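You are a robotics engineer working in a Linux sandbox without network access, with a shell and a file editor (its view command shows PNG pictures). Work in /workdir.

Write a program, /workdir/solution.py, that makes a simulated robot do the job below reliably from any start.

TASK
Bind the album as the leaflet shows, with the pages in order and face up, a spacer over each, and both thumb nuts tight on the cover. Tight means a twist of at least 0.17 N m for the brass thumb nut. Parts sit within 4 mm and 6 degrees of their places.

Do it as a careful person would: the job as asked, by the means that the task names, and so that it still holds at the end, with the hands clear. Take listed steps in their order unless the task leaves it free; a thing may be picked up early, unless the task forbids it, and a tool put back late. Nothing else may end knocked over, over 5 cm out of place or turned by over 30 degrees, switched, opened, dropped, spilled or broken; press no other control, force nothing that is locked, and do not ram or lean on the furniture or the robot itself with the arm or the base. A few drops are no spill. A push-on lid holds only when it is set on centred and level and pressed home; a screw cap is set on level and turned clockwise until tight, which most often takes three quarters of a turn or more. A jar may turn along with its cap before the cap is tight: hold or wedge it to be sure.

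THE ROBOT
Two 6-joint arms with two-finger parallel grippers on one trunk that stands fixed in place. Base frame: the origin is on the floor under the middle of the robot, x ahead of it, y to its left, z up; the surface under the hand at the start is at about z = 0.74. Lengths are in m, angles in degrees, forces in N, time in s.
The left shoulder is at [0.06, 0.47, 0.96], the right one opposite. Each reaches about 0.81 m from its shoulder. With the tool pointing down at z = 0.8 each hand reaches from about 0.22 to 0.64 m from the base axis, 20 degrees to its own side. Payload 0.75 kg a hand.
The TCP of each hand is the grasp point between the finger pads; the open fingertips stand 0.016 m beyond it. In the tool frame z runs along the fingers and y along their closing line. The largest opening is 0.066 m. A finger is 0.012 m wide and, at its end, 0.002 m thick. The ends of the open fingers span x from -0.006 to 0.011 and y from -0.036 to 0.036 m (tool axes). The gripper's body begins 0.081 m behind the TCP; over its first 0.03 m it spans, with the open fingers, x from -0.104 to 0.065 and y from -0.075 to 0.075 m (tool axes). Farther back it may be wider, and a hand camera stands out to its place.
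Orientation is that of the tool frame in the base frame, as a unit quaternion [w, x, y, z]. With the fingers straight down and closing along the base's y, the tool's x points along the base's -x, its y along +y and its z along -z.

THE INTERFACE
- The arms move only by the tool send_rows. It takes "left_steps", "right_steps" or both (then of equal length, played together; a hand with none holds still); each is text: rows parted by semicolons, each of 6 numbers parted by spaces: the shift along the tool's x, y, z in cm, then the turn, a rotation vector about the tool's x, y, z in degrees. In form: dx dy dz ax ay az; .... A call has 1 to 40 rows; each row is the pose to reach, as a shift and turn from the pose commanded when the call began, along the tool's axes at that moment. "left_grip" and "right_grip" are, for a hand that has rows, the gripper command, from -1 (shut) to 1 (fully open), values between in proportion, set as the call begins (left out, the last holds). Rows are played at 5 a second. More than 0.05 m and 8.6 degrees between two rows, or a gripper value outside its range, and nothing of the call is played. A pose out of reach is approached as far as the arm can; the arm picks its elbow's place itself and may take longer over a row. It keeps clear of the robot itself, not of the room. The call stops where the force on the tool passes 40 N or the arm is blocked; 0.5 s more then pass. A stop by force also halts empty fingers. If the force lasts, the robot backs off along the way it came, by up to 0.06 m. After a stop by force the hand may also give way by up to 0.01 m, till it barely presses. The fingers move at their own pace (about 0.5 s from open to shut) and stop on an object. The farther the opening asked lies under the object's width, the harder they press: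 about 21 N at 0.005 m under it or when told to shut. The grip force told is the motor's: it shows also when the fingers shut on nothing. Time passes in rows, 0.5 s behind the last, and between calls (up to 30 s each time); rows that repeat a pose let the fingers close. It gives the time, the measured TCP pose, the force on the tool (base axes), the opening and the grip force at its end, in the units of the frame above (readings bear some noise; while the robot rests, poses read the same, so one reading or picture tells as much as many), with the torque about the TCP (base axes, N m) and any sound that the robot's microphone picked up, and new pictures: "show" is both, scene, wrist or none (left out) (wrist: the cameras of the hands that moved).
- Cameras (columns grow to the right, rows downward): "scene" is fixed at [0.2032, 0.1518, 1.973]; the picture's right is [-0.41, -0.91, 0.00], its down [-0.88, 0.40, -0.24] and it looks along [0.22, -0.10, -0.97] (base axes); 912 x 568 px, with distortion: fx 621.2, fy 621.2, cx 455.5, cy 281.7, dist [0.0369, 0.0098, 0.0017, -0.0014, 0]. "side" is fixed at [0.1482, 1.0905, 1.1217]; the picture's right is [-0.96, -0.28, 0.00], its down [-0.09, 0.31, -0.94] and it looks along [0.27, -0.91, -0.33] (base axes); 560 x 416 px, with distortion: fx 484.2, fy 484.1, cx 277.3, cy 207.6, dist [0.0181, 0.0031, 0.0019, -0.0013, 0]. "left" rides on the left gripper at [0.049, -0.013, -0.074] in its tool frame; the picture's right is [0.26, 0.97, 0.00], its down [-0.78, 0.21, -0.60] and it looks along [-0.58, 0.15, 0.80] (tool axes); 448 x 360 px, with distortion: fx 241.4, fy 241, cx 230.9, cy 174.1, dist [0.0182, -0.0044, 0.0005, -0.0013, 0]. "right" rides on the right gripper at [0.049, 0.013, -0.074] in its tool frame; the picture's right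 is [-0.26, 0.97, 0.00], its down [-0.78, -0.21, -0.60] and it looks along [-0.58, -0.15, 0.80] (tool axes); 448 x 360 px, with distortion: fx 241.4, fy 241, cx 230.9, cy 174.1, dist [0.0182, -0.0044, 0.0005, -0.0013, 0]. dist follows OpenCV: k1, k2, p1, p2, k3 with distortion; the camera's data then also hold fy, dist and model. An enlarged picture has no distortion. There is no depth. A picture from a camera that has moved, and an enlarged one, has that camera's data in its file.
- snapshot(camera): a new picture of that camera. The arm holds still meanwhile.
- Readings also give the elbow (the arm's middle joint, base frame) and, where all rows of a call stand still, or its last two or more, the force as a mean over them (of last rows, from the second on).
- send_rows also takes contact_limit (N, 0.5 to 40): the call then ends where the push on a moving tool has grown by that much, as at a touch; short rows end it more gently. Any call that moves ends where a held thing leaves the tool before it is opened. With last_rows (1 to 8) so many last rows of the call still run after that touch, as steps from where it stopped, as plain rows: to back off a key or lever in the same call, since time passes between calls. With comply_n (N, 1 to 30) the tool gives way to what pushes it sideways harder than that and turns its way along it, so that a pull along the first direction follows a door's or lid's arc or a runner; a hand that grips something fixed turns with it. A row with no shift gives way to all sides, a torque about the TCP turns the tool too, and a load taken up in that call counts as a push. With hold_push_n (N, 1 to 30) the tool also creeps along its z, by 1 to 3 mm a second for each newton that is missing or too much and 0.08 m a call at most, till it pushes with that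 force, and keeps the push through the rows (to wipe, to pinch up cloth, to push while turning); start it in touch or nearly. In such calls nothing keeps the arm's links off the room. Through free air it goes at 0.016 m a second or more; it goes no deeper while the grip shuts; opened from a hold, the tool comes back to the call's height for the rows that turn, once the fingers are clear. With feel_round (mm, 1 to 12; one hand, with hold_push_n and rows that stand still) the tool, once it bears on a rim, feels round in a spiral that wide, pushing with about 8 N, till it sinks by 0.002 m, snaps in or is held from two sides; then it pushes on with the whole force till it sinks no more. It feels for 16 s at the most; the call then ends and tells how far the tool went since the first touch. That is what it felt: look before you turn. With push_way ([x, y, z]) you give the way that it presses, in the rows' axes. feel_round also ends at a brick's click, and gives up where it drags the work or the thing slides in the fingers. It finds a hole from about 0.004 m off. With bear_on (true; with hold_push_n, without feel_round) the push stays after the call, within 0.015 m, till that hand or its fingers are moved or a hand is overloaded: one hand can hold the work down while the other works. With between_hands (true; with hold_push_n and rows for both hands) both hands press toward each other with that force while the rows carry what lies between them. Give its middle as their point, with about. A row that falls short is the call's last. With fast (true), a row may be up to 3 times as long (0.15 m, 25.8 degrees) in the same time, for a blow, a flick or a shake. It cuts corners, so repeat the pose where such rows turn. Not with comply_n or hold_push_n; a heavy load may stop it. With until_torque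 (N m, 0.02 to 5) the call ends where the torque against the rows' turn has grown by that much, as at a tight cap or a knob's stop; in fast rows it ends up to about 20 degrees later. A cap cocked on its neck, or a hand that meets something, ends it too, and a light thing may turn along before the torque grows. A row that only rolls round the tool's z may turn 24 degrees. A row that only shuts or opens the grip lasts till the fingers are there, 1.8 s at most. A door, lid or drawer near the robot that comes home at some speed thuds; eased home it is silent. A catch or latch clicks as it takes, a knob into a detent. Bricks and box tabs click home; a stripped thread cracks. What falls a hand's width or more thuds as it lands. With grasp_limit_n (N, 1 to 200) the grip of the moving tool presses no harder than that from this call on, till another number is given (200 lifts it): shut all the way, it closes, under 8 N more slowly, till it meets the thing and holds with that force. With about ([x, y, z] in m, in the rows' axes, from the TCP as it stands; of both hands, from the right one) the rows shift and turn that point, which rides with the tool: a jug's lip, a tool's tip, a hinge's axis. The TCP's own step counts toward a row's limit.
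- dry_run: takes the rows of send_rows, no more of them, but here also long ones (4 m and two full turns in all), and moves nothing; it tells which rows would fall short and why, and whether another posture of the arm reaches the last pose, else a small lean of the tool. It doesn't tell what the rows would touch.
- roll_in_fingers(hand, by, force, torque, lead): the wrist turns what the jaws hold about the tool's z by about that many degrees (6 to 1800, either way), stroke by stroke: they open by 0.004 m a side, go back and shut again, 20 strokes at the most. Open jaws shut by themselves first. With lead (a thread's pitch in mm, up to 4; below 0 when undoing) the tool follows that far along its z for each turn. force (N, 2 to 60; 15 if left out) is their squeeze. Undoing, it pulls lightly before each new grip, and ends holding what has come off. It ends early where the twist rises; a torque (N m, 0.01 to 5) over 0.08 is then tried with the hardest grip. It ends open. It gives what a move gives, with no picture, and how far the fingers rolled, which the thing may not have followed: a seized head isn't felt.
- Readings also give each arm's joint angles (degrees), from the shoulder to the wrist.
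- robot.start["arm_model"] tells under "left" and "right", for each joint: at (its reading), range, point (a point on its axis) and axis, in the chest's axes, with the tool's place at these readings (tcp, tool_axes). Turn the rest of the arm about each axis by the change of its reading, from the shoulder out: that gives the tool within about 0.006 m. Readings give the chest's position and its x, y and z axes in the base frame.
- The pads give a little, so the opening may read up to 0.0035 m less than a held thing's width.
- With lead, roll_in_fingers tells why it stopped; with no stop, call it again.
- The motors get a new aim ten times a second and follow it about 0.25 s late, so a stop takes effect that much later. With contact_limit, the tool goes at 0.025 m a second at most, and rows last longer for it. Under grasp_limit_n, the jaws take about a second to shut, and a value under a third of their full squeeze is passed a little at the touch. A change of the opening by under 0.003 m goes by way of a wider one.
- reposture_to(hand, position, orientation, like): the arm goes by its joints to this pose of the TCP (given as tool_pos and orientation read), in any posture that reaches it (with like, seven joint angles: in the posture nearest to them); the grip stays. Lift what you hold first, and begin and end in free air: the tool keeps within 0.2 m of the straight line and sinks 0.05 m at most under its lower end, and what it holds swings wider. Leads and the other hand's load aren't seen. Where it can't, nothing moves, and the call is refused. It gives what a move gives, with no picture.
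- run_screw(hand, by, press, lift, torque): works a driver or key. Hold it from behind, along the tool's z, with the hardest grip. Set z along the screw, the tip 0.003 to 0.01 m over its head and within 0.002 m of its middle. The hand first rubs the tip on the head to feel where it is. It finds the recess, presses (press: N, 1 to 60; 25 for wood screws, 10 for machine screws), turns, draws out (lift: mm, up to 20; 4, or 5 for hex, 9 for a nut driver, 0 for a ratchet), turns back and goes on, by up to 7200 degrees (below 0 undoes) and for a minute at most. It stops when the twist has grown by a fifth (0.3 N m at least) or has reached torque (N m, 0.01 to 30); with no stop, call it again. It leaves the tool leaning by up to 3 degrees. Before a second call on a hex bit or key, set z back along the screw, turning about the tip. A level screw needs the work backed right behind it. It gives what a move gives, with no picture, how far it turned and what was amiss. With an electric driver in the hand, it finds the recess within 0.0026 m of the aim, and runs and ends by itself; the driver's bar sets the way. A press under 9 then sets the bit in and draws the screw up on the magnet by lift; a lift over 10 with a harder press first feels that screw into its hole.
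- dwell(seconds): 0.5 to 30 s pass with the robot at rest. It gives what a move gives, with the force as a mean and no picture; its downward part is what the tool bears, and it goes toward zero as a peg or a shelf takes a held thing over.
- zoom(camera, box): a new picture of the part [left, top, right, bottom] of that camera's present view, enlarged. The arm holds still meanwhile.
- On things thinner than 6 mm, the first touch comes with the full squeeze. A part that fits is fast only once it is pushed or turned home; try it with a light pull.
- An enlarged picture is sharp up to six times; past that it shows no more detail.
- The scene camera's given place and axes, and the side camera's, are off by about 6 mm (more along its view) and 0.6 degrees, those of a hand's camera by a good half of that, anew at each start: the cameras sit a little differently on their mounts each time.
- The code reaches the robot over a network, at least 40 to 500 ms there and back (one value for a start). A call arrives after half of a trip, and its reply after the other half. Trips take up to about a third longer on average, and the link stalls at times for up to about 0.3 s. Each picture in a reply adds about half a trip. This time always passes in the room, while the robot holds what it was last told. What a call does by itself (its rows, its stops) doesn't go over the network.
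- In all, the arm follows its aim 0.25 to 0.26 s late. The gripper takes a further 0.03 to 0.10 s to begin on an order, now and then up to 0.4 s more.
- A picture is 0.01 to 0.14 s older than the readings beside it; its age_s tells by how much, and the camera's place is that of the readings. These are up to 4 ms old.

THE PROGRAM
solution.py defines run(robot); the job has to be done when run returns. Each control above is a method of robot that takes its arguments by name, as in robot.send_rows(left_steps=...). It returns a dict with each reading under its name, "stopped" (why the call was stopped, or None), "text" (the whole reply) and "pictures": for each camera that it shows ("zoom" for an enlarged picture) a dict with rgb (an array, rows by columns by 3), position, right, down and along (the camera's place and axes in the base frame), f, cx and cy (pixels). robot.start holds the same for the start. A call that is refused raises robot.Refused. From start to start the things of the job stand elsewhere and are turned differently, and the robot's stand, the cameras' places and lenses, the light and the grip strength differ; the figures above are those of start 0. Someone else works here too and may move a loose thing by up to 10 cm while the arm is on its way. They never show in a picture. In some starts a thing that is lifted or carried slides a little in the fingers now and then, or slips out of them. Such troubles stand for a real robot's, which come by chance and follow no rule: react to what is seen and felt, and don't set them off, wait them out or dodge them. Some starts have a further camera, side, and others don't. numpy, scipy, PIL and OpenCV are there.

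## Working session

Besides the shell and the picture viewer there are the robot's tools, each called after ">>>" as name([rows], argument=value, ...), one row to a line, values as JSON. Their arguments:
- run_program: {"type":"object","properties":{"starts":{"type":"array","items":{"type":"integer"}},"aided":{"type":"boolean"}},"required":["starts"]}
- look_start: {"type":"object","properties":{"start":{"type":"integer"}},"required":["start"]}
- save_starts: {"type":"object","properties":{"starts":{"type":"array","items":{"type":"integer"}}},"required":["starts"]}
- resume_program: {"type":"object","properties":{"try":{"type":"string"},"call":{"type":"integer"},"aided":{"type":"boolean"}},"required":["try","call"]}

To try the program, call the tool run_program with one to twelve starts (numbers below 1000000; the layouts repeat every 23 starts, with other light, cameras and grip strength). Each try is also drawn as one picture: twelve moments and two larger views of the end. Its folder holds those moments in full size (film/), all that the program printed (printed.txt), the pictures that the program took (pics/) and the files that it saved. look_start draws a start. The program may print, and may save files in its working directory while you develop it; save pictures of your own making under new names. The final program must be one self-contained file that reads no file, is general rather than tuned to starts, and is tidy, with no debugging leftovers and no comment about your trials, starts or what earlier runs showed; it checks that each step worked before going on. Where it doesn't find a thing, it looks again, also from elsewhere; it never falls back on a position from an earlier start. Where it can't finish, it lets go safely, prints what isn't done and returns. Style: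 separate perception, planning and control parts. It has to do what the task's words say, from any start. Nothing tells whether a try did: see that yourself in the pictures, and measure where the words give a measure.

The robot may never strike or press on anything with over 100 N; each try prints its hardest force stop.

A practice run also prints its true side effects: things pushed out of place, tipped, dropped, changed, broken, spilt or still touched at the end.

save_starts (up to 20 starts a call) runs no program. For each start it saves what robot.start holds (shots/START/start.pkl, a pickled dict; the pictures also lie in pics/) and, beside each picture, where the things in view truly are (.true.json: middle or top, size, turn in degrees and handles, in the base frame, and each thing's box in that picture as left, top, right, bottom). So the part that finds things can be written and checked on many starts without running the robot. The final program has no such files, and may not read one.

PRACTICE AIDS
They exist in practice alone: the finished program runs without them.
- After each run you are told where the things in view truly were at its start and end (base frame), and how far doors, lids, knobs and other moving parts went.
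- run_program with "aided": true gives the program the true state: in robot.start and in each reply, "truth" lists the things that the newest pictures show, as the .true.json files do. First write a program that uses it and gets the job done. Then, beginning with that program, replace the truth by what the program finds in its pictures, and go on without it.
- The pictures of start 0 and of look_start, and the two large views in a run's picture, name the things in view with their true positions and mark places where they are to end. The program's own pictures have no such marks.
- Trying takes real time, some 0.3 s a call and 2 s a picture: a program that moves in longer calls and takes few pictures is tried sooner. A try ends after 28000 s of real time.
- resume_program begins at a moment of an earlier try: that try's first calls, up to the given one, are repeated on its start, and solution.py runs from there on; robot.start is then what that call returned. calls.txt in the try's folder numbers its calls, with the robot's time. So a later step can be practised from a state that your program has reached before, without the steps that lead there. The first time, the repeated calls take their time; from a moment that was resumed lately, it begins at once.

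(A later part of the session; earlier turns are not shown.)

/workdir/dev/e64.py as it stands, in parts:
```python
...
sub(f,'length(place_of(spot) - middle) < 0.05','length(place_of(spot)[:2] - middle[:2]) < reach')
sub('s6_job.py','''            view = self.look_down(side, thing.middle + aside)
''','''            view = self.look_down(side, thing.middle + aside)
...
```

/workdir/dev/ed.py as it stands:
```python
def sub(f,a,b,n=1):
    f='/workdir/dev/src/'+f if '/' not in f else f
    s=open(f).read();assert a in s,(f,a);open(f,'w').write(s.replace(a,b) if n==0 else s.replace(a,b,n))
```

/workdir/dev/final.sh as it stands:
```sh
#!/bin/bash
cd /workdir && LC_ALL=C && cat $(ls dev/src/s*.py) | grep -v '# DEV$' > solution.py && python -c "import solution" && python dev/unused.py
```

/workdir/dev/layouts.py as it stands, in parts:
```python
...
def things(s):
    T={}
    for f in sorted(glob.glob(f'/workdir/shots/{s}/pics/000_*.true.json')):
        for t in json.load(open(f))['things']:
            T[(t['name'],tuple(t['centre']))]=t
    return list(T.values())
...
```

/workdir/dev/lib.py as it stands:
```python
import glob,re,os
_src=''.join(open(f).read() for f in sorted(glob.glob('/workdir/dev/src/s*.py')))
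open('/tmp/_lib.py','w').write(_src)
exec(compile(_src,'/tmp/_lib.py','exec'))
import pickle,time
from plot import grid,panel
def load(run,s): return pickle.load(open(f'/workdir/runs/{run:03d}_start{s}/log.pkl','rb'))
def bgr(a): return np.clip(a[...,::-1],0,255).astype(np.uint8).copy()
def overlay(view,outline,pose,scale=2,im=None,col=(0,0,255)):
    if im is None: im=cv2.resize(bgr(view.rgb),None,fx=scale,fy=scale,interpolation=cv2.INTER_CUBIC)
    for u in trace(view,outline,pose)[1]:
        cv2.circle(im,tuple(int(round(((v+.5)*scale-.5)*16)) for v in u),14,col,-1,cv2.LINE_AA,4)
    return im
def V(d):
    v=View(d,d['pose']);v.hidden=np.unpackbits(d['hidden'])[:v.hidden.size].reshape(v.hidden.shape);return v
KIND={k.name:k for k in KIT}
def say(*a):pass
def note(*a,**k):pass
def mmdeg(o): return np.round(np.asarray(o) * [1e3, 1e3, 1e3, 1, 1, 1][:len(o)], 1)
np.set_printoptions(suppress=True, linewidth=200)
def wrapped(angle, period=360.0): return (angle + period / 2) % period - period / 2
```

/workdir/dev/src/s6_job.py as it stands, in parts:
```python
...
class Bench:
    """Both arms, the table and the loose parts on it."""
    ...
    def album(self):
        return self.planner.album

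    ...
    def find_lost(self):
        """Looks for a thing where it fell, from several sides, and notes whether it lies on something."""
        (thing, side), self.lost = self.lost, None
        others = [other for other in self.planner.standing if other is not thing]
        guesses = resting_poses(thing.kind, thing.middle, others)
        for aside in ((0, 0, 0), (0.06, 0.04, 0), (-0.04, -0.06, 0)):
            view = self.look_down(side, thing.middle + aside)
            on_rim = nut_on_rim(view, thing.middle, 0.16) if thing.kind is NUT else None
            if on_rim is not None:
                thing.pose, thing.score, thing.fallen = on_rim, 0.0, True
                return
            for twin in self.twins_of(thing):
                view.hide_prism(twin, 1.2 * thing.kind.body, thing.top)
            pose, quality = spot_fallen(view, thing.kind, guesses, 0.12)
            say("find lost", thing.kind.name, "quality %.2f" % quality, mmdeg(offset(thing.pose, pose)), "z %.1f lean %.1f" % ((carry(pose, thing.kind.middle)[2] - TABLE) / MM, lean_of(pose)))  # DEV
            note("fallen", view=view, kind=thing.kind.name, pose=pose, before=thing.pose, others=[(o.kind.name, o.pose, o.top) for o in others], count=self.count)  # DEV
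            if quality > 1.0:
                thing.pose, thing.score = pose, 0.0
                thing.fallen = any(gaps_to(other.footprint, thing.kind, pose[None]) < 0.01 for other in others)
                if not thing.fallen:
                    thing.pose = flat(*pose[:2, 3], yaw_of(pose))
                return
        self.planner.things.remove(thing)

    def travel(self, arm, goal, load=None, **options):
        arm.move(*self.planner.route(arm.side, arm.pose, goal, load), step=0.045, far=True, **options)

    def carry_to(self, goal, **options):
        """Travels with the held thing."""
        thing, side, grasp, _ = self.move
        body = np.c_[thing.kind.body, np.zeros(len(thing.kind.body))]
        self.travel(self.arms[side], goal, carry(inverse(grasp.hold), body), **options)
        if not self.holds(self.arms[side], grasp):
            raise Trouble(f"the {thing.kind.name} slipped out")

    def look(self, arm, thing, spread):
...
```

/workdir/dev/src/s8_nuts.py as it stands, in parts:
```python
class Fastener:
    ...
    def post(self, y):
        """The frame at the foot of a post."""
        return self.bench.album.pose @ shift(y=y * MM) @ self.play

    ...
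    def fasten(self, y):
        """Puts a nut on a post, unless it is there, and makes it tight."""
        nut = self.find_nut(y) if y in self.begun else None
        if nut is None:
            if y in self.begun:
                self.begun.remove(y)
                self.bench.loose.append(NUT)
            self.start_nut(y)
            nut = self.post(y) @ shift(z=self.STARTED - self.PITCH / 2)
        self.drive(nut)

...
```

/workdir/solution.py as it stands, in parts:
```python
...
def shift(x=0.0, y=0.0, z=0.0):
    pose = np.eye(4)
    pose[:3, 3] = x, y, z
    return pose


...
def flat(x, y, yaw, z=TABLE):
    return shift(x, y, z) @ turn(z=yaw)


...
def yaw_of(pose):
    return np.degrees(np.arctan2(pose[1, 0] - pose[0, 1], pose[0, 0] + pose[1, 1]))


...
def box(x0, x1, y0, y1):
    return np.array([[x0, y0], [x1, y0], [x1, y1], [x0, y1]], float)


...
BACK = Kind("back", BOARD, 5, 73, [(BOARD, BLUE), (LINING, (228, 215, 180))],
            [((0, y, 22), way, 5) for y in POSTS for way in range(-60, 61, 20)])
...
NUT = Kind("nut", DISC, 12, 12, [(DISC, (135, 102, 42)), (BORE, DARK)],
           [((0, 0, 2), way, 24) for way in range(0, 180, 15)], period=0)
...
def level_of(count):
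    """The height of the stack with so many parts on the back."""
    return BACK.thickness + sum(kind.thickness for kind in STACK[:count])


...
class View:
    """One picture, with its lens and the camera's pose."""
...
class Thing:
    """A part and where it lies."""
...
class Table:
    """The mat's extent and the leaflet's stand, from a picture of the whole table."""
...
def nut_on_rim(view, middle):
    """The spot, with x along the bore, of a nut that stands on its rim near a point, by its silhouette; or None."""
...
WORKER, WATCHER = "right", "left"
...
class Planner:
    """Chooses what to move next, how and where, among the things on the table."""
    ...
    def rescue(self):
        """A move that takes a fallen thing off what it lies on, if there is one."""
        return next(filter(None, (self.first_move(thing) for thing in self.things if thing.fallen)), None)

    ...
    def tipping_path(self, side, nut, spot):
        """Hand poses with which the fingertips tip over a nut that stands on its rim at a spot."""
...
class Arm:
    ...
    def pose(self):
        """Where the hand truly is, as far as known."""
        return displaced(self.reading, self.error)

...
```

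View /tmp/a.png

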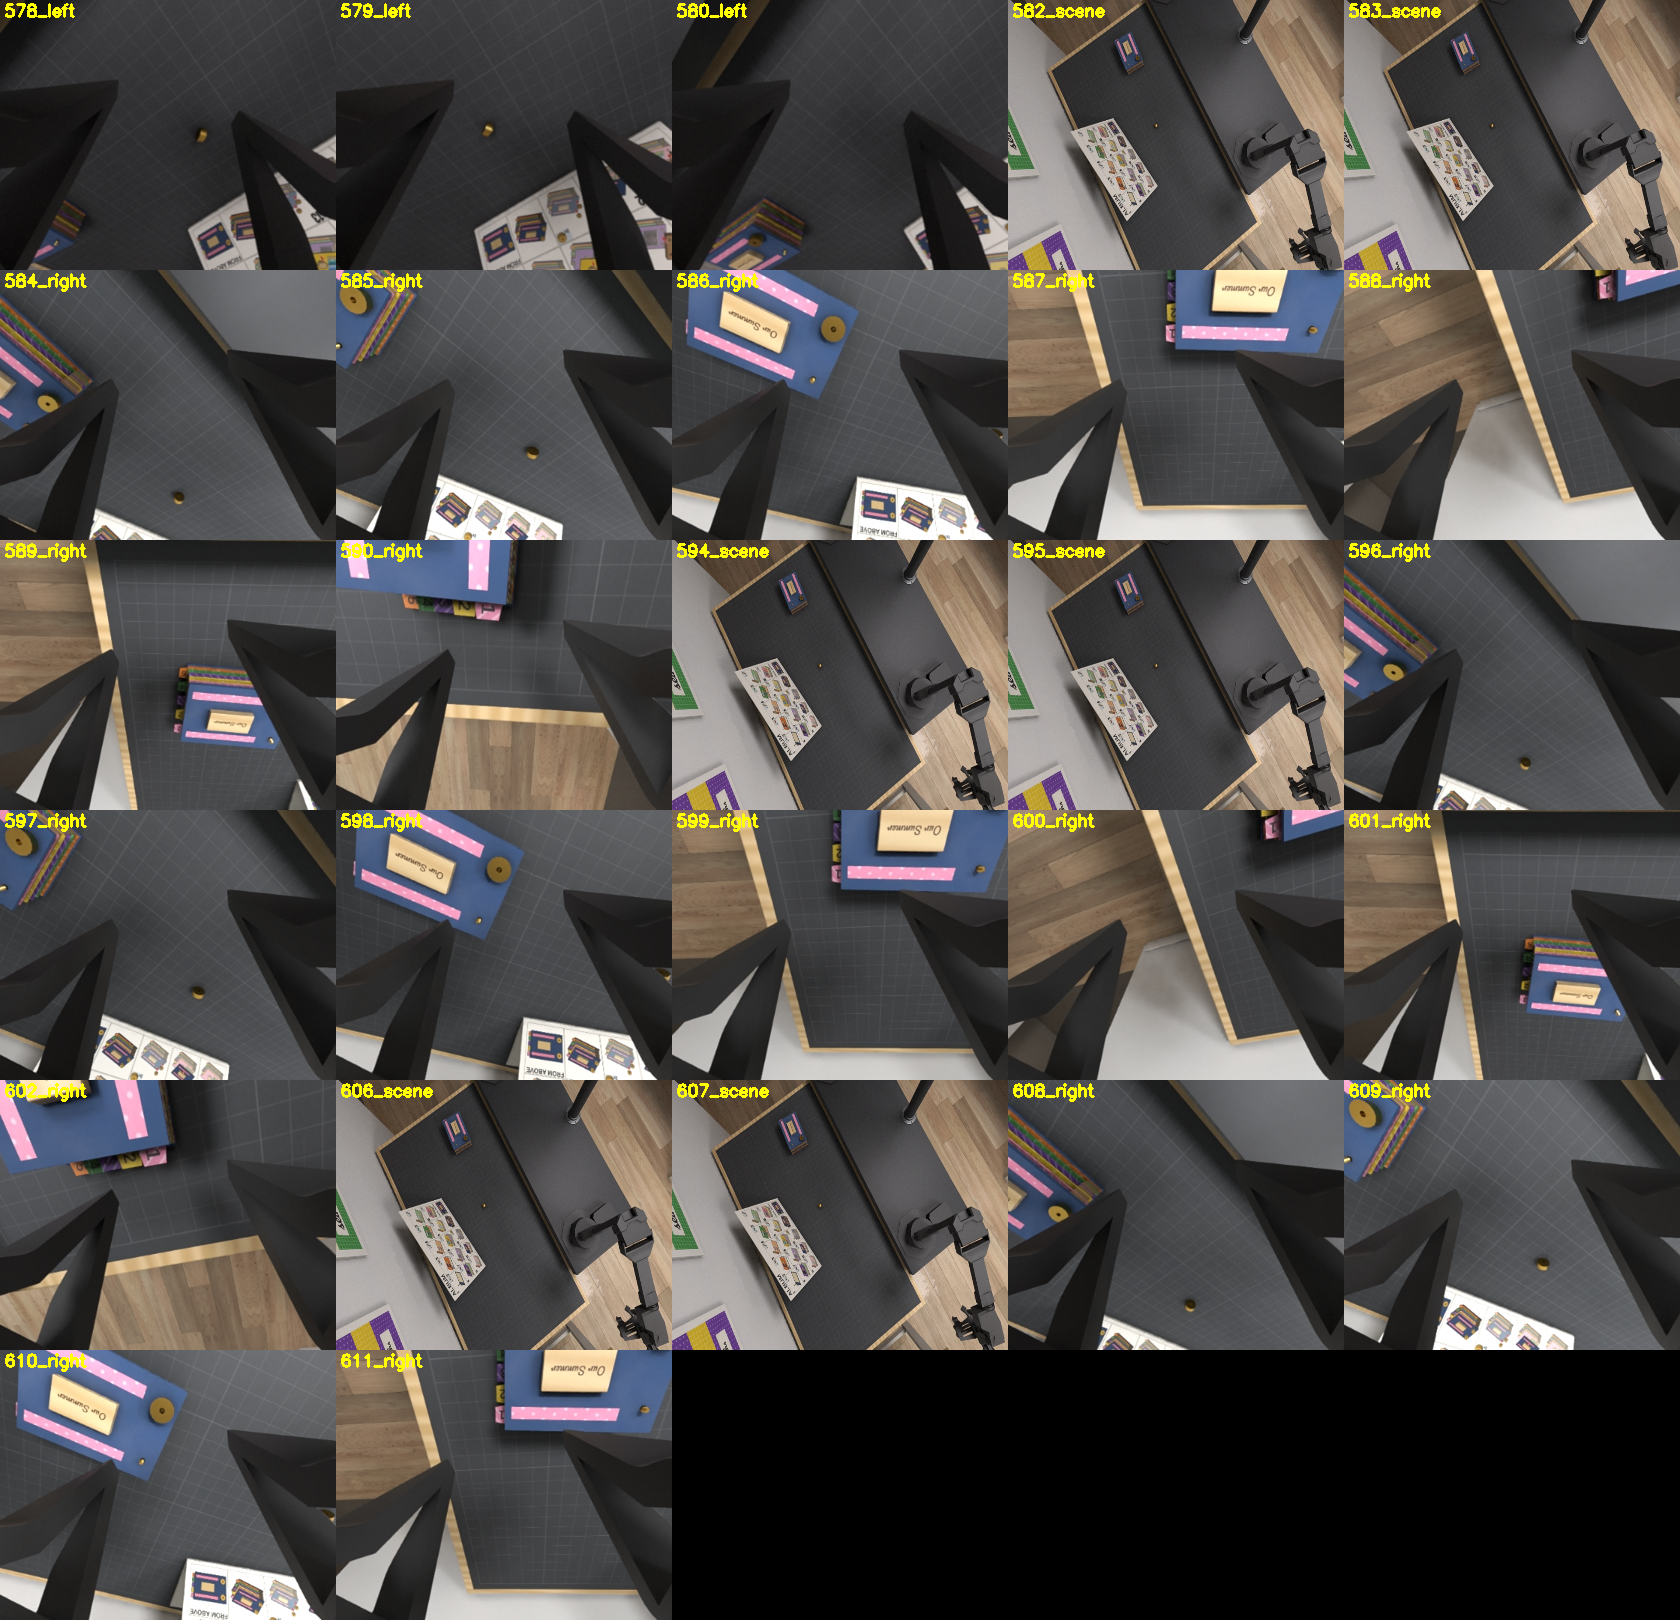

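```bash
cd /workdir/dev; cat > e65.py <<'E'
from ed import sub
sub('s6_job.py','''            on_rim = nut_on_rim(view, thing.middle, 0.16) if thing.kind is NUT else None
            if on_rim is not None:
                thing.pose, thing.score, thing.fallen = on_rim, 0.0, True
                return
''','')
sub('s6_job.py','''                    thing.pose = flat(*pose[:2, 3], yaw_of(pose))
                return
        self.planner.things.remove(thing)
''','''                    thing.pose = flat(*pose[:2, 3], yaw_of(pose))
                return
            on_rim = nut_on_rim(view, thing.middle, 0.16) if thing.kind is NUT else None
            if on_rim is not None:
                thing.pose, thing.score, thing.fallen = on_rim, 0.0, True
                return
        self.planner.things.remove(thing)

    def come_loose(self, thing):
        """Counts a thing that has left the album as loose again, and looks for it."""
        self.loose.append(thing.kind)
        self.planner.things.append(thing)
        self.lost = thing, WORKER
        self.find_lost()
''')
sub('s8_nuts.py','''                self.bench.loose.append(NUT)
''','''                self.bench.come_loose(Thing(NUT, self.post(y) @ shift(z=self.SEATED)))
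''')
E
python3 e65.py; cat > k6.py <<'E'
from lib import *
import json,lib
from PIL import Image
lib.say=lambda *a:print('   ',*a)
def view(run,n):
    f=f'/workdir/runs/{run}/pics/{n}.png';d=json.load(open(f[:-3]+'json'));d['rgb']=np.array(Image.open(f).convert('RGB'));return View(d)
def bench(run,names,alb):
    t=Table.__new__(Table);t.near=0.2;t.left=.7;t.right=-.52;t.leaflet=box(.63,.8,-.1,.3)
    b=Bench.__new__(Bench);b.planner=Planner(t);b.planner.album=Thing(BACK,alb);b.album.top=level_of(11);b.count=11;b.loose=[];b.lost=None
    it=iter(names);b.look_down=lambda s,p:view(run,next(it));return b
b=bench('062_start420',['578_left','579_left','580_left'],flat(.413,-.254,-94))
b.come_loose(Thing(NUT,flat(.46,.06,0,.79)));th=b.planner.things[0];print(th.fallen,np.round(th.pose[:3,3],3))
m=b.planner.rescue();print(m.side,m.grasp.tilt,np.round(m.pose[:3,3],3));print(len(b.planner.tipping_path(m.side,th,th.pose)))
b=bench('062_start422',['668_right','669_right','667_right'],flat(.363,-.197,-87))
b.come_loose(Thing(NUT,flat(.395,-.195,0,.805)));print([(t.fallen,np.round(t.pose[:3,3],3)) for t in b.planner.things],b.loose==[NUT])
E
python3 k6.py && ./final.sh && cd /workdir && diff dev/old/final_062.py solution.py; grep -c DEV solution.py; cp solution.py dev/old/final_063.py; cp -r dev/src dev/old/src_063
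```

```text
    find lost nut quality 0.57 [-13.1  12.  -50.   -0.    0.    0. ] z -0.0 lean 0.0
    on rim 0.85 lying 0.65
True [0.443 0.077 0.74 ]
left 0 [ 0.275 -0.01   0.74 ]
    tipping 0 0 0
4
    find lost nut quality 0.77 [-19.3   5.5  -0.   -0.   -0.   -0. ] z 65.0 lean 0.0
    on rim 0.07 lying 0.09
    find lost nut quality 0.94 [ -5.2  23.5 -65.    0.   -0.   -0.4] z -0.0 lean 0.0
    on rim 0.77 lying 0.72
[(True, array([ 0.39 , -0.166,  0.74 ]))] True
undefined set()
2304 lines; over 120: []
['        """Goes with open fingers to the nut on a post; gives its pose, or None if it is not there."""', '        """Turns the open hand back, centres it on a nut and grips; gives the nut\'s pose."""']
1011c1011
< def nut_on_rim(view, middle):
---
> def nut_on_rim(view, middle, reach=0.05):
1027c1027
<     stands = share > max(0.75, likeness(7.5 * MM, 0, 0)[1] + 0.05) and length(place_of(spot) - middle) < 0.05
---
>     stands = share > max(0.75, likeness(7.5 * MM, 0, 0)[1] + 0.05) and length(place_of(spot)[:2] - middle[:2]) < reach
1715a1716,1719
>             on_rim = nut_on_rim(view, thing.middle, 0.16) if thing.kind is NUT else None
>             if on_rim is not None:
>                 thing.pose, thing.score, thing.fallen = on_rim, 0.0, True
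>                 return
1717a1722,1728
>     def come_loose(self, thing):
>         """Counts a thing that has left the album as loose again, and looks for it."""
>         self.loose.append(thing.kind)
>         self.planner.things.append(thing)
>         self.lost = thing, WORKER
>         self.find_lost()
> 
2238c2249
<                 self.bench.loose.append(NUT)
---
>                 self.bench.come_loose(Thing(NUT, self.post(y) @ shift(z=self.SEATED)))
0
```

>>> run_program(starts=[420,423,424,425,426,427,428,429,430,431,432])

```text
start 420: the program ran to its end; ended at 1960 s after 790 calls; force stops 0; side effects: none; picture: runs/063_start420/film.png
truly, at the start (base frame, m): album back middle [0.43, 0.147, 0.777], turned -90.0 degrees; orange album page middle [0.278, 0.227, 0.745], turned -105.0 degrees; album spacer middle [0.501, -0.011, 0.744], turned -20.0 degrees; green album page middle [0.265, -0.042, 0.745], turned 3.0 degrees; album spacer middle [0.406, -0.137, 0.744], turned -90.0 degrees; purple album page middle [0.5, 0.58, 0.745], turned 101.0 degrees; album spacer middle [0.553, -0.194, 0.744], turned -149.0 degrees; yellow album page middle [0.24, 0.553, 0.745], turned 84.0 degrees; album spacer middle [0.425, -0.183, 0.744], turned -91.0 degrees; pink album page middle [0.5, 0.346, 0.745], turned 97.0 degrees; album spacer middle [0.438, -0.362, 0.744], turned 51.0 degrees; album cover middle [0.262, -0.227, 0.747], turned -103.0 degrees; brass thumb nut middle [0.53, 0.119, 0.746], turned -76.0 degrees; brass thumb nut middle [0.263, 0.078, 0.746], turned 33.0 degrees; album leaflet middle [0.718, 0.115, 0.873], turned -81.0 degrees
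truly, at the end (base frame, m): album back middle [0.346, -0.351, 0.777], turned -107.0 degrees; orange album page middle [0.345, -0.358, 0.75], turned -107.0 degrees; album spacer middle [0.365, -0.292, 0.784], turned -107.0 degrees; green album page middle [0.344, -0.357, 0.761], turned -108.0 degrees; album spacer middle [0.365, -0.292, 0.762], turned 72.0 degrees; purple album page middle [0.344, -0.357, 0.772], turned -107.0 degrees; album spacer middle [0.364, -0.292, 0.773], turned 73.0 degrees; yellow album page middle [0.343, -0.357, 0.783], turned -109.0 degrees; album spacer middle [0.364, -0.292, 0.795], turned -107.0 degrees; pink album page middle [0.344, -0.357, 0.794], turned -107.0 degrees; album spacer middle [0.365, -0.292, 0.751], turned 72.0 degrees; album cover middle [0.346, -0.351, 0.807], turned -108.0 degrees; brass thumb nut middle [0.395, -0.302, 0.811], turned 166.0 degrees; brass thumb nut middle [0.334, -0.282, 0.811], turned -64.0 degrees
While threading the green page: the right arm was stopped in row 10 (right hand): the held thing left the tool; the commanded pose is now the measured one
While threading the spacer: the spacer is not where it was
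While threading the spacer: the spacer is not in the hand as it should be
While threading the pink page: the pink page does not lie on the stack
While threading the spacer: the spacer is not where it was
While threading the spacer: the spacer is not in the hand as it should be
The album is bound.

start 423: the program ran to its end; ended at 1871 s after 700 calls; force stops 0; side effects: none; picture: runs/063_start423/film.png
truly, at the start (base frame, m): album back middle [0.535, 0.029, 0.777], turned 7.0 degrees; orange album page middle [0.399, 0.228, 0.745], turned -89.0 degrees; album spacer middle [0.683, -0.123, 0.744], turned 139.0 degrees; green album page middle [0.406, -0.178, 0.745], turned -179.0 degrees; album spacer middle [0.631, -0.476, 0.744], turned 133.0 degrees; purple album page middle [0.602, 0.459, 0.745], turned -134.0 degrees; album spacer middle [0.685, -0.205, 0.744], turned -92.0 degrees; yellow album page middle [0.417, 0.422, 0.745], turned -102.0 degrees; album spacer middle [0.604, -0.273, 0.744], turned -111.0 degrees; pink album page middle [0.609, 0.244, 0.745], turned -115.0 degrees; album spacer middle [0.743, -0.384, 0.744], turned -110.0 degrees; album cover middle [0.403, -0.358, 0.747], turned -91.0 degrees; brass thumb nut middle [0.359, -0.049, 0.746], turned 4.0 degrees; brass thumb nut middle [0.38, 0.018, 0.746], turned 130.0 degrees
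truly, at the end (base frame, m): album back middle [0.405, -0.276, 0.777], turned -87.0 degrees; orange album page middle [0.406, -0.283, 0.75], turned -86.0 degrees; album spacer middle [0.401, -0.214, 0.795], turned -87.0 degrees; green album page middle [0.405, -0.283, 0.761], turned -87.0 degrees; album spacer middle [0.402, -0.214, 0.751], turned 94.0 degrees; purple album page middle [0.406, -0.283, 0.772], turned -87.0 degrees; album spacer middle [0.403, -0.215, 0.773], turned 93.0 degrees; yellow album page middle [0.404, -0.283, 0.783], turned -87.0 degrees; album spacer middle [0.402, -0.214, 0.762], turned 93.0 degrees; pink album page middle [0.405, -0.283, 0.794], turned -87.0 degrees; album spacer middle [0.402, -0.215, 0.784], turned 93.0 degrees; album cover middle [0.405, -0.276, 0.807], turned -87.0 degrees; brass thumb nut middle [0.37, -0.216, 0.811], turned -71.0 degrees; brass thumb nut middle [0.434, -0.213, 0.811], turned 20.0 degrees
The album is bound.

start 424: the program ran to its end; ended at 1621 s after 668 calls; force stops 0; side effects: none; picture: runs/063_start424/film.png
truly, at the start (base frame, m): album back middle [0.566, 0.019, 0.777], turned 3.0 degrees; orange album page middle [0.384, 0.191, 0.745], turned -81.0 degrees; album spacer middle [0.632, -0.159, 0.744], turned 178.0 degrees; green album page middle [0.346, -0.172, 0.745], turned -97.0 degrees; album spacer middle [0.536, -0.32, 0.744], turned -92.0 degrees; purple album page middle [0.582, 0.501, 0.745], turned -48.0 degrees; album spacer middle [0.405, 0.033, 0.744], turned 146.0 degrees; yellow album page middle [0.363, 0.453, 0.745], turned -77.0 degrees; album spacer middle [0.559, -0.441, 0.744], turned -92.0 degrees; pink album page middle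 [0.567, 0.201, 0.745], turned 15.0 degrees; album spacer middle [0.565, -0.137, 0.744], turned 165.0 degrees; album cover middle [0.341, -0.374, 0.747], turned -92.0 degrees; brass thumb nut middle [0.499, -0.121, 0.746], turned -175.0 degrees; brass thumb nut middle [0.336, -0.056, 0.746], turned -177.0 degrees
truly, at the end (base frame, m): album back middle [0.493, -0.312, 0.777], turned -65.0 degrees; orange album page middle [0.497, -0.317, 0.75], turned -64.0 degrees; album spacer middle [0.466, -0.255, 0.795], turned 116.0 degrees; green album page middle [0.496, -0.318, 0.761], turned -65.0 degrees; album spacer middle [0.466, -0.256, 0.762], turned 115.0 degrees; purple album page middle [0.496, -0.318, 0.772], turned -65.0 degrees; album spacer middle [0.466, -0.256, 0.751], turned -64.0 degrees; yellow album page middle [0.497, -0.318, 0.783], turned -64.0 degrees; album spacer middle [0.466, -0.256, 0.773], turned 115.0 degrees; pink album page middle [0.497, -0.317, 0.794], turned -64.0 degrees; album spacer middle [0.467, -0.256, 0.784], turned -64.0 degrees; album cover middle [0.493, -0.312, 0.807], turned -65.0 degrees; brass thumb nut middle [0.496, -0.242, 0.811], turned -143.0 degrees; brass thumb nut middle [0.438, -0.269, 0.811], turned 175.0 degrees
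The album is bound.

start 425: the program ran to its end; ended at 1960 s after 780 calls; force stops 0; side effects: none; picture: runs/063_start425/film.png
truly, at the start (base frame, m): album back middle [0.526, 0.157, 0.777], turned 140.0 degrees; orange album page middle [0.369, 0.358, 0.745], turned -83.0 degrees; album spacer middle [0.492, -0.012, 0.744], turned -12.0 degrees; green album page middle [0.344, -0.07, 0.745], turned -87.0 degrees; album spacer middle [0.626, -0.28, 0.744], turned 91.0 degrees; purple album page middle [0.562, 0.593, 0.745], turned 133.0 degrees; album spacer middle [0.555, -0.1, 0.744], turned 94.0 degrees; yellow album page middle [0.347, 0.62, 0.745], turned 77.0 degrees; album spacer middle [0.59, -0.168, 0.744], turned -74.0 degrees; pink album page middle [0.588, 0.368, 0.745], turned 143.0 degrees; album spacer middle [0.499, -0.254, 0.744], turned -99.0 degrees; album cover middle [0.365, -0.298, 0.747], turned 96.0 degrees; brass thumb nut middle [0.304, 0.231, 0.746], turned 35.0 degrees; brass thumb nut middle [0.39, 0.112, 0.746], turned 104.0 degrees
truly, at the end (base frame, m): album back middle [0.345, -0.237, 0.777], turned -86.0 degrees; orange album page middle [0.346, -0.244, 0.75], turned -86.0 degrees; album spacer middle [0.34, -0.176, 0.773], turned 94.0 degrees; green album page middle [0.346, -0.244, 0.761], turned -86.0 degrees; album spacer middle [0.34, -0.176, 0.762], turned -86.0 degrees; purple album page middle [0.345, -0.244, 0.772], turned -86.0 degrees; album spacer middle [0.34, -0.175, 0.795], turned -86.0 degrees; yellow album page middle [0.345, -0.244, 0.783], turned -86.0 degrees; album spacer middle [0.341, -0.175, 0.784], turned 94.0 degrees; pink album page middle [0.345,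 -0.243, 0.794], turned -86.0 degrees; album spacer middle [0.341, -0.176, 0.751], turned 94.0 degrees; album cover middle [0.345, -0.237, 0.807], turned -86.0 degrees; brass thumb nut middle [0.372, -0.173, 0.811], turned -40.0 degrees; brass thumb nut middle [0.309, -0.178, 0.811], turned 22.0 degrees
While setting out the back: the right arm was stopped in row 4 (right hand): the held thing left the tool; the commanded pose is now the measured one
While threading the cover: the cover does not lie on the stack
The album is bound.

start 426: the program ran to its end; ended at 1517 s after 636 calls; force stops 0; side effects: none; picture: runs/063_start426/film.png
truly, at the start (base frame, m): album back middle [0.492, -0.018, 0.777], turned -91.0 degrees; orange album page middle [0.36, 0.201, 0.745], turned -2.0 degrees; album spacer middle [0.349, 0.041, 0.744], turned -97.0 degrees; green album page middle [0.369, -0.262, 0.745], turned -105.0 degrees; album spacer middle [0.613, -0.261, 0.744], turned -108.0 degrees; purple album page middle [0.613, 0.384, 0.745], turned -133.0 degrees; album spacer middle [0.618, -0.407, 0.744], turned -118.0 degrees; yellow album page middle [0.375, 0.384, 0.745], turned -90.0 degrees; album spacer middle [0.519, -0.19, 0.744], turned 93.0 degrees; pink album page middle [0.535, 0.173, 0.745], turned -96.0 degrees; album spacer middle [0.513, -0.544, 0.744], turned 174.0 degrees; album cover middle [0.37, -0.541, 0.747], turned -107.0 degrees; brass thumb nut middle [0.39, -0.045, 0.746], turned -147.0 degrees; brass thumb nut middle [0.311, 0.096, 0.746], turned -170.0 degrees
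truly, at the end (base frame, m): album back middle [0.395, -0.279, 0.777], turned -62.0 degrees; orange album page middle [0.398, -0.285, 0.75], turned -62.0 degrees; album spacer middle [0.366, -0.224, 0.795], turned 117.0 degrees; green album page middle [0.397, -0.285, 0.761], turned -63.0 degrees; album spacer middle [0.366, -0.223, 0.784], turned 118.0 degrees; purple album page middle [0.398, -0.285, 0.772], turned -62.0 degrees; album spacer middle [0.366, -0.223, 0.773], turned 117.0 degrees; yellow album page middle [0.398, -0.285, 0.783], turned -62.0 degrees; album spacer middle [0.366, -0.224, 0.762], turned -63.0 degrees; pink album page middle [0.398, -0.285, 0.794], turned -62.0 degrees; album spacer middle [0.366, -0.224, 0.751], turned -63.0 degrees; album cover middle [0.395, -0.278, 0.807], turned -62.0 degrees; brass thumb nut middle [0.338, -0.239, 0.811], turned 109.0 degrees; brass thumb nut middle [0.394, -0.209, 0.811], turned 157.0 degrees
The album is bound.

start 427: the program ran to its end; ended at 1884 s after 749 calls; force stops 0; side effects: none; picture: runs/063_start427/film.png
truly, at the start (base frame, m): album back middle [0.426, 0.175, 0.777], turned -78.0 degrees; orange album page middle [0.299, 0.373, 0.745], turned -83.0 degrees; album spacer middle [0.58, -0.107, 0.744], turned -105.0 degrees; green album page middle [0.321, -0.018, 0.745], turned -89.0 degrees; album spacer middle [0.546, -0.046, 0.744], turned -93.0 degrees; purple album page middle [0.48, 0.599, 0.745], turned 90.0 degrees; album spacer middle [0.231, 0.012, 0.744], turned 178.0 degrees; yellow album page middle [0.297, 0.59, 0.745], turned -92.0 degrees; album spacer middle [0.586, 0.093, 0.744], turned -93.0 degrees; pink album page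 middle [0.475, 0.379, 0.745], turned 20.0 degrees; album spacer middle [0.462, -0.249, 0.744], turned 10.0 degrees; album cover middle [0.3, -0.341, 0.747], turned -79.0 degrees; brass thumb nut middle [0.578, 0.208, 0.746], turned -54.0 degrees; brass thumb nut middle [0.262, 0.135, 0.746], turned 60.0 degrees
truly, at the end (base frame, m): album back middle [0.453, -0.272, 0.777], turned -74.0 degrees; orange album page middle [0.455, -0.278, 0.75], turned -74.0 degrees; album spacer middle [0.435, -0.213, 0.773], turned 106.0 degrees; green album page middle [0.454, -0.279, 0.761], turned -74.0 degrees; album spacer middle [0.436, -0.212, 0.784], turned 106.0 degrees; purple album page middle [0.455, -0.278, 0.772], turned -74.0 degrees; album spacer middle [0.436, -0.213, 0.762], turned 106.0 degrees; yellow album page middle [0.455, -0.279, 0.783], turned -74.0 degrees; album spacer middle [0.435, -0.212, 0.795], turned 106.0 degrees; pink album page middle [0.455, -0.278, 0.794], turned -74.0 degrees; album spacer middle [0.436, -0.212, 0.751], turned 106.0 degrees; album cover middle [0.452, -0.272, 0.807], turned -75.0 degrees; brass thumb nut middle [0.467, -0.204, 0.811], turned -94.0 degrees; brass thumb nut middle [0.405, -0.221, 0.811], turned 31.0 degrees
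While threading the orange page: the right arm was stopped in row 8 (right hand): the held thing left the tool; the commanded pose is now the measured one
While threading the green page: the green page does not lie on the stack
The album is bound.

start 428: the program ran to its end; ended at 1986 s after 779 calls; force stops 0; side effects: none; picture: runs/063_start428/film.png
truly, at the start (base frame, m): album back middle [0.48, -0.039, 0.777], turned 89.0 degrees; orange album page middle [0.361, 0.153, 0.745], turned -104.0 degrees; album spacer middle [0.483, -0.199, 0.744], turned 177.0 degrees; green album page middle [0.39, -0.266, 0.745], turned -84.0 degrees; album spacer middle [0.629, -0.064, 0.744], turned -21.0 degrees; purple album page middle [0.679, 0.396, 0.745], turned 115.0 degrees; album spacer middle [0.632, -0.193, 0.744], turned 114.0 degrees; yellow album page middle [0.398, 0.365, 0.745], turned -79.0 degrees; album spacer middle [0.543, -0.354, 0.744], turned -123.0 degrees; pink album page middle [0.522, 0.171, 0.745], turned 85.0 degrees; album spacer middle [0.667, -0.446, 0.744], turned 80.0 degrees; album cover middle [0.387, -0.485, 0.747], turned -9.0 degrees; brass thumb nut middle [0.312, 0.015, 0.746], turned 165.0 degrees; brass thumb nut middle [0.309, -0.032, 0.746], turned -1.0 degrees
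truly, at the end (base frame, m): album back middle [0.307, -0.251, 0.777], turned -127.0 degrees; orange album page middle [0.304, -0.256, 0.75], turned -127.0 degrees; album spacer middle [0.344, -0.202, 0.751], turned 53.0 degrees; green album page middle [0.303, -0.256, 0.761], turned -127.0 degrees; album spacer middle [0.344, -0.201, 0.795], turned -127.0 degrees; purple album page middle [0.303, -0.256, 0.772], turned -127.0 degrees; album spacer middle [0.344, -0.201, 0.784], turned -127.0 degrees; yellow album page middle [0.304, -0.256, 0.783], turned -127.0 degrees; album spacer middle [0.344, -0.201, 0.762], turned 53.0 degrees; pink album page middle [0.303, -0.255, 0.794], turned -127.0 degrees; album spacer middle [0.344, -0.202, 0.773], turned -127.0 degrees; album cover middle [0.307, -0.251, 0.807], turned -127.0 degrees; brass thumb nut middle [0.37, -0.22, 0.811], turned 25.0 degrees; brass thumb nut middle [0.318, -0.182, 0.811], turned -137.0 degrees
While fastening nut 1: the nut is not on its post
The album is bound.

start 429: the program ran to its end; ended at 2028 s after 818 calls; force stops 0; side effects: none; picture: runs/063_start429/film.png
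truly, at the start (base frame, m): album back middle [0.49, 0.082, 0.777], turned -85.0 degrees; orange album page middle [0.429, 0.304, 0.745], turned 87.0 degrees; album spacer middle [0.625, 0.069, 0.744], turned 160.0 degrees; green album page middle [0.356, -0.095, 0.745], turned 164.0 degrees; album spacer middle [0.518, -0.127, 0.744], turned -61.0 degrees; purple album page middle [0.59, 0.532, 0.745], turned -102.0 degrees; album spacer middle [0.632, -0.141, 0.744], turned 32.0 degrees; yellow album page middle [0.363, 0.503, 0.745], turned -84.0 degrees; album spacer middle [0.564, -0.359, 0.744], turned -89.0 degrees; pink album page middle [0.599, 0.328, 0.745], turned -176.0 degrees; album spacer middle [0.552, -0.292, 0.744], turned -76.0 degrees; album cover middle [0.366, -0.32, 0.747], turned -77.0 degrees; brass thumb nut middle [0.595, -0.027, 0.746], turned -153.0 degrees; brass thumb nut middle [0.619, 0.191, 0.746], turned -113.0 degrees
truly, at the end (base frame, m): album back middle [0.514, -0.273, 0.777], turned -60.0 degrees; orange album page middle [0.518, -0.278, 0.75], turned -60.0 degrees; album spacer middle [0.483, -0.219, 0.795], turned 120.0 degrees; green album page middle [0.517, -0.279, 0.761], turned -60.0 degrees; album spacer middle [0.483, -0.219, 0.773], turned 120.0 degrees; purple album page middle [0.517, -0.278, 0.772], turned -60.0 degrees; album spacer middle [0.484, -0.219, 0.784], turned -60.0 degrees; yellow album page middle [0.517, -0.278, 0.783], turned -60.0 degrees; album spacer middle [0.484, -0.22, 0.751], turned 120.0 degrees; pink album page middle [0.518, -0.279, 0.794], turned -60.0 degrees; album spacer middle [0.483, -0.22, 0.762], turned 120.0 degrees; album cover middle [0.514, -0.273, 0.807], turned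 -60.0 degrees; brass thumb nut middle [0.455, -0.235, 0.811], turned 155.0 degrees; brass thumb nut middle [0.511, -0.203, 0.811], turned -153.0 degrees
While threading the spacer: the left arm was stopped in row 3 (left hand): the held thing left the tool; the commanded pose is now the measured one
While fastening nut 1: the nut is not in the hand as it should be
The album is bound.

start 430: the program ran to its end; ended at 1799 s after 675 calls; force stops 0; side effects: none; picture: runs/063_start430/film.png
truly, at the start (base frame, m): album back middle [0.492, 0.068, 0.777], turned -177.0 degrees; orange album page middle [0.349, 0.315, 0.745], turned -94.0 degrees; album spacer middle [0.47, 0.173, 0.744], turned 108.0 degrees; green album page middle [0.353, -0.094, 0.745], turned -92.0 degrees; album spacer middle [0.353, 0.072, 0.744], turned -13.0 degrees; purple album page middle [0.496, 0.459, 0.745], turned 94.0 degrees; album spacer middle [0.64, -0.09, 0.744], turned -116.0 degrees; yellow album page middle [0.303, 0.521, 0.745], turned -88.0 degrees; album spacer middle [0.576, -0.195, 0.744], turned 139.0 degrees; pink album page middle [0.52, 0.286, 0.745], turned -167.0 degrees; album spacer middle [0.502, -0.325, 0.744], turned -109.0 degrees; album cover middle [0.308, -0.289, 0.747], turned -90.0 degrees; brass thumb nut middle [0.367, 0.189, 0.746], turned 4.0 degrees; brass thumb nut middle [0.272, 0.061, 0.746], turned -3.0 degrees; album leaflet middle [0.74, 0.185, 0.873], turned -85.0 degrees
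truly, at the end (base frame, m): album back middle [0.385, -0.286, 0.777], turned -94.0 degrees; orange album page middle [0.384, -0.292, 0.75], turned -94.0 degrees; album spacer middle [0.39, -0.224, 0.795], turned -95.0 degrees; green album page middle [0.383, -0.292, 0.761], turned -95.0 degrees; album spacer middle [0.389, -0.224, 0.773], turned 85.0 degrees; purple album page middle [0.383, -0.292, 0.772], turned -95.0 degrees; album spacer middle [0.389, -0.224, 0.784], turned 85.0 degrees; yellow album page middle [0.384, -0.292, 0.783], turned -95.0 degrees; album spacer middle [0.39, -0.224, 0.751], turned -94.0 degrees; pink album page middle [0.383, -0.292, 0.794], turned -95.0 degrees; album spacer middle [0.389, -0.224, 0.762], turned 85.0 degrees; album cover middle [0.384, -0.285, 0.807], turned -95.0 degrees; brass thumb nut middle [0.421, -0.226, 0.811], turned -92.0 degrees; brass thumb nut middle [0.357, -0.222, 0.811], turned -85.0 degrees
The album is bound.

start 431: the program ran to its end; ended at 1619 s after 680 calls; force stops 0; side effects: none; picture: runs/063_start431/film.png
truly, at the start (base frame, m): album back middle [0.558, 0.073, 0.777], turned -106.0 degrees; orange album page middle [0.304, 0.219, 0.745], turned -87.0 degrees; album spacer middle [0.6, -0.329, 0.744], turned 104.0 degrees; green album page middle [0.308, -0.149, 0.745], turned -90.0 degrees; album spacer middle [0.626, -0.087, 0.744], turned 41.0 degrees; purple album page middle [0.554, 0.469, 0.745], turned 148.0 degrees; album spacer middle [0.439, -0.103, 0.744], turned 104.0 degrees; yellow album page middle [0.291, 0.47, 0.745], turned -94.0 degrees; album spacer middle [0.42, 0.129, 0.744], turned -27.0 degrees; pink album page middle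 [0.551, 0.274, 0.745], turned -3.0 degrees; album spacer middle [0.551, -0.191, 0.744], turned 78.0 degrees; album cover middle [0.338, -0.34, 0.747], turned -100.0 degrees; brass thumb nut middle [0.278, 0.044, 0.746], turned 136.0 degrees; brass thumb nut middle [0.41, 0.288, 0.746], turned -89.0 degrees
truly, at the end (base frame, m): album back middle [0.397, -0.267, 0.777], turned -90.0 degrees; orange album page middle [0.398, -0.273, 0.75], turned -90.0 degrees; album spacer middle [0.397, -0.205, 0.762], turned -91.0 degrees; green album page middle [0.397, -0.273, 0.761], turned -90.0 degrees; album spacer middle [0.397, -0.205, 0.784], turned -90.0 degrees; purple album page middle [0.396, -0.273, 0.772], turned -90.0 degrees; album spacer middle [0.397, -0.204, 0.751], turned -90.0 degrees; yellow album page middle [0.398, -0.273, 0.783], turned -90.0 degrees; album spacer middle [0.397, -0.205, 0.795], turned 89.0 degrees; pink album page middle [0.396, -0.273, 0.794], turned -91.0 degrees; album spacer middle [0.397, -0.205, 0.773], turned -90.0 degrees; album cover middle [0.397, -0.266, 0.807], turned -90.0 degrees; brass thumb nut middle [0.365, -0.205, 0.811], turned -152.0 degrees; brass thumb nut middle [0.429, -0.205, 0.811], turned -163.0 degrees
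While setting out the back: the right arm was stopped in row 10 (right hand): the held thing left the tool; the commanded pose is now the measured one
While fastening nut 1: the right arm was stopped in row 9 (right hand): the held thing left the tool; the commanded pose is now the measured one
The album is bound.

start 432: the program ran to its end; ended at 1308 s after 601 calls; force stops 0; side effects: none; picture: runs/063_start432/film.png
truly, at the start (base frame, m): album back middle [0.459, -0.017, 0.777], turned -91.0 degrees; orange album page middle [0.376, 0.169, 0.745], turned -96.0 degrees; album spacer middle [0.534, -0.151, 0.744], turned -91.0 degrees; green album page middle [0.348, -0.235, 0.745], turned -95.0 degrees; album spacer middle [0.6, -0.493, 0.744], turned -100.0 degrees; purple album page middle [0.672, 0.403, 0.745], turned -22.0 degrees; album spacer middle [0.727, -0.244, 0.744], turned -179.0 degrees; yellow album page middle [0.351, 0.369, 0.745], turned 76.0 degrees; album spacer middle [0.547, -0.39, 0.744], turned -80.0 degrees; pink album page middle [0.526, 0.215, 0.745], turned -102.0 degrees; album spacer middle [0.583, -0.292, 0.744], turned 60.0 degrees; album cover middle [0.358, -0.457, 0.747], turned 102.0 degrees; brass thumb nut middle [0.299, -0.071, 0.746], turned 11.0 degrees; brass thumb nut middle [0.49, -0.225, 0.746], turned -144.0 degrees
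truly, at the end (base frame, m): album back middle [0.375, -0.244, 0.777], turned -86.0 degrees; orange album page middle [0.376, -0.251, 0.75], turned -86.0 degrees; album spacer middle [0.37, -0.182, 0.773], turned 93.0 degrees; green album page middle [0.375, -0.251, 0.761], turned -86.0 degrees; album spacer middle [0.371, -0.182, 0.784], turned 94.0 degrees; purple album page middle [0.374, -0.25, 0.772], turned -87.0 degrees; album spacer middle [0.37, -0.182, 0.795], turned -86.0 degrees; yellow album page middle [0.375, -0.25, 0.783], turned -86.0 degrees; album spacer middle [0.371, -0.181, 0.751], turned 94.0 degrees; pink album page middle [0.375, -0.25, 0.794], turned -86.0 degrees; album spacer middle [0.371, -0.182, 0.762], turned -86.0 degrees; album cover middle [0.374, -0.244, 0.807], turned -87.0 degrees; brass thumb nut middle [0.339, -0.184, 0.811], turned -53.0 degrees; brass thumb nut middle [0.402, -0.18, 0.811], turned -150.0 degrees
While threading the spacer: the right arm was stopped in row 3 (right hand): the held thing left the tool; the commanded pose is now the measured one
The album is bound.
```

```bash
cd /workdir; cmp solution.py dev/old/final_063.py && cmp solution.py runs/063_start432/solution.py && echo same; grep -nE "DEV|open\(|pickle|truth" solution.py | head; python3 - <<'E'
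import cv2,numpy as np,glob
ims=[]
for s in [420]+list(range(423,433)):
    im=cv2.imread(f'/workdir/runs/063_start{s}/film.png')
    c=cv2.resize(im[600:1000,0:640],(480,300),interpolation=cv2.INTER_AREA); cv2.putText(c,str(s),(5,20),0,0.7,(255,255,255),2); ims.append(c)
ims.append(0*ims[0])
cv2.imwrite('/tmp/ends063.png',np.vstack([np.hstack(ims[i:i+3]) for i in range(0,12,3)]))
E
```

```text
same
```

View /tmp/ends063.png

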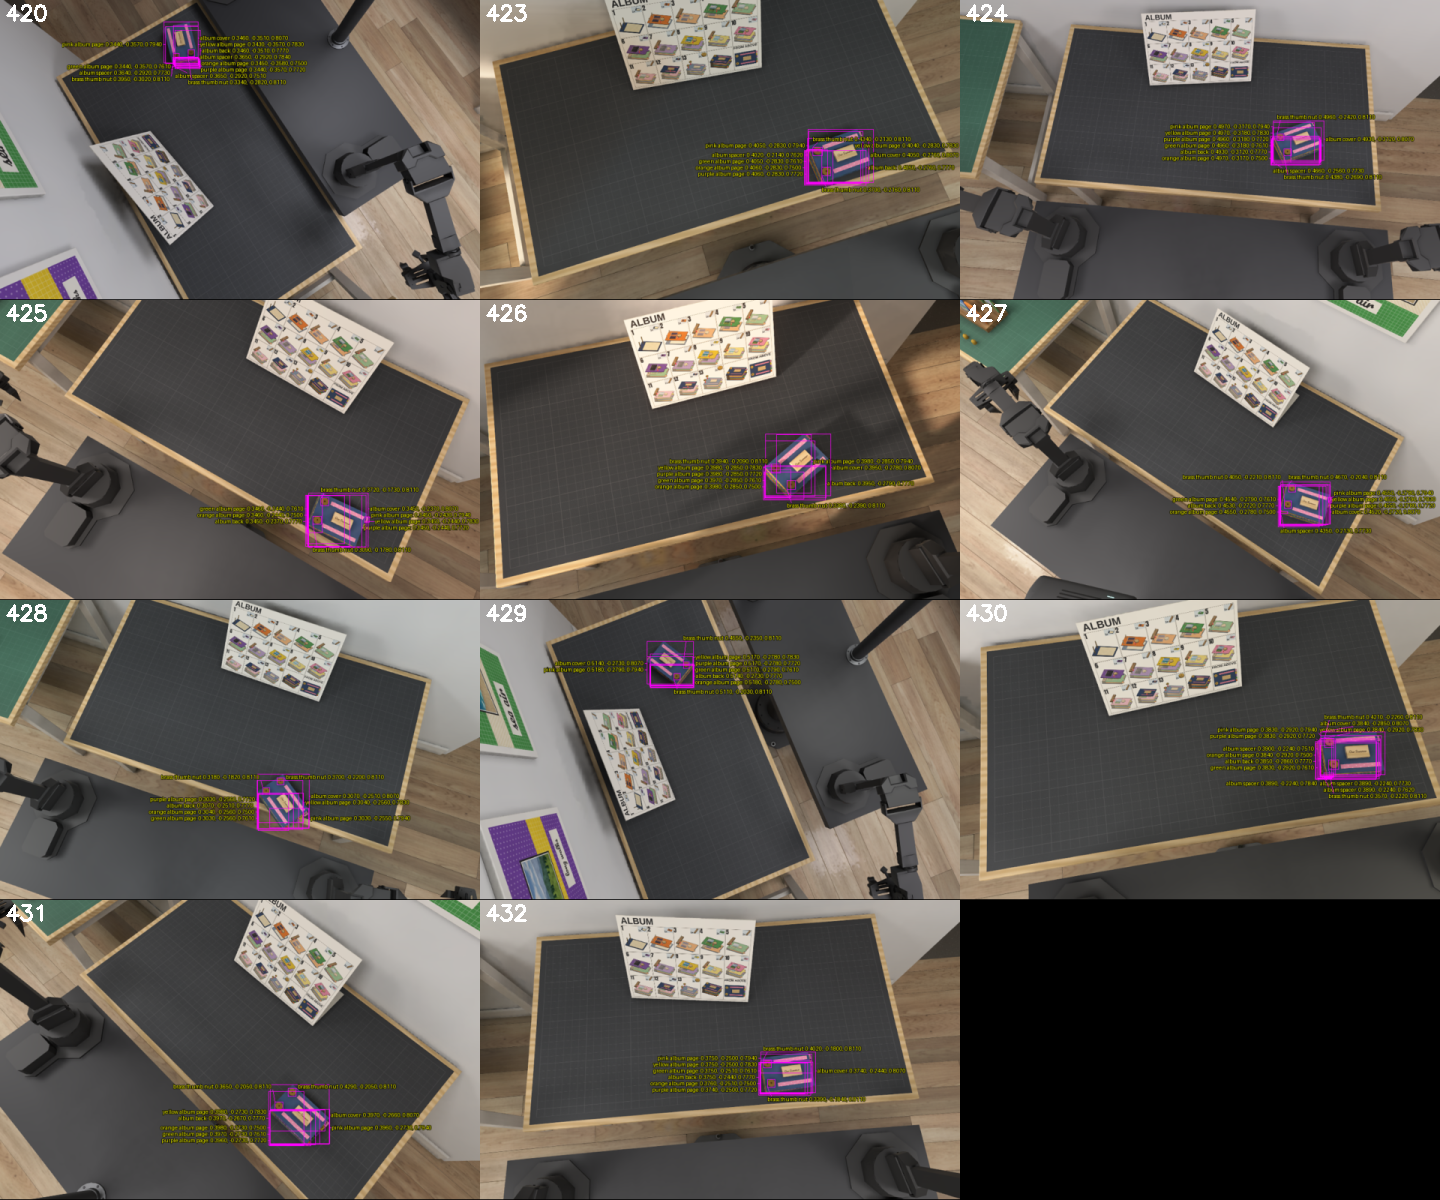

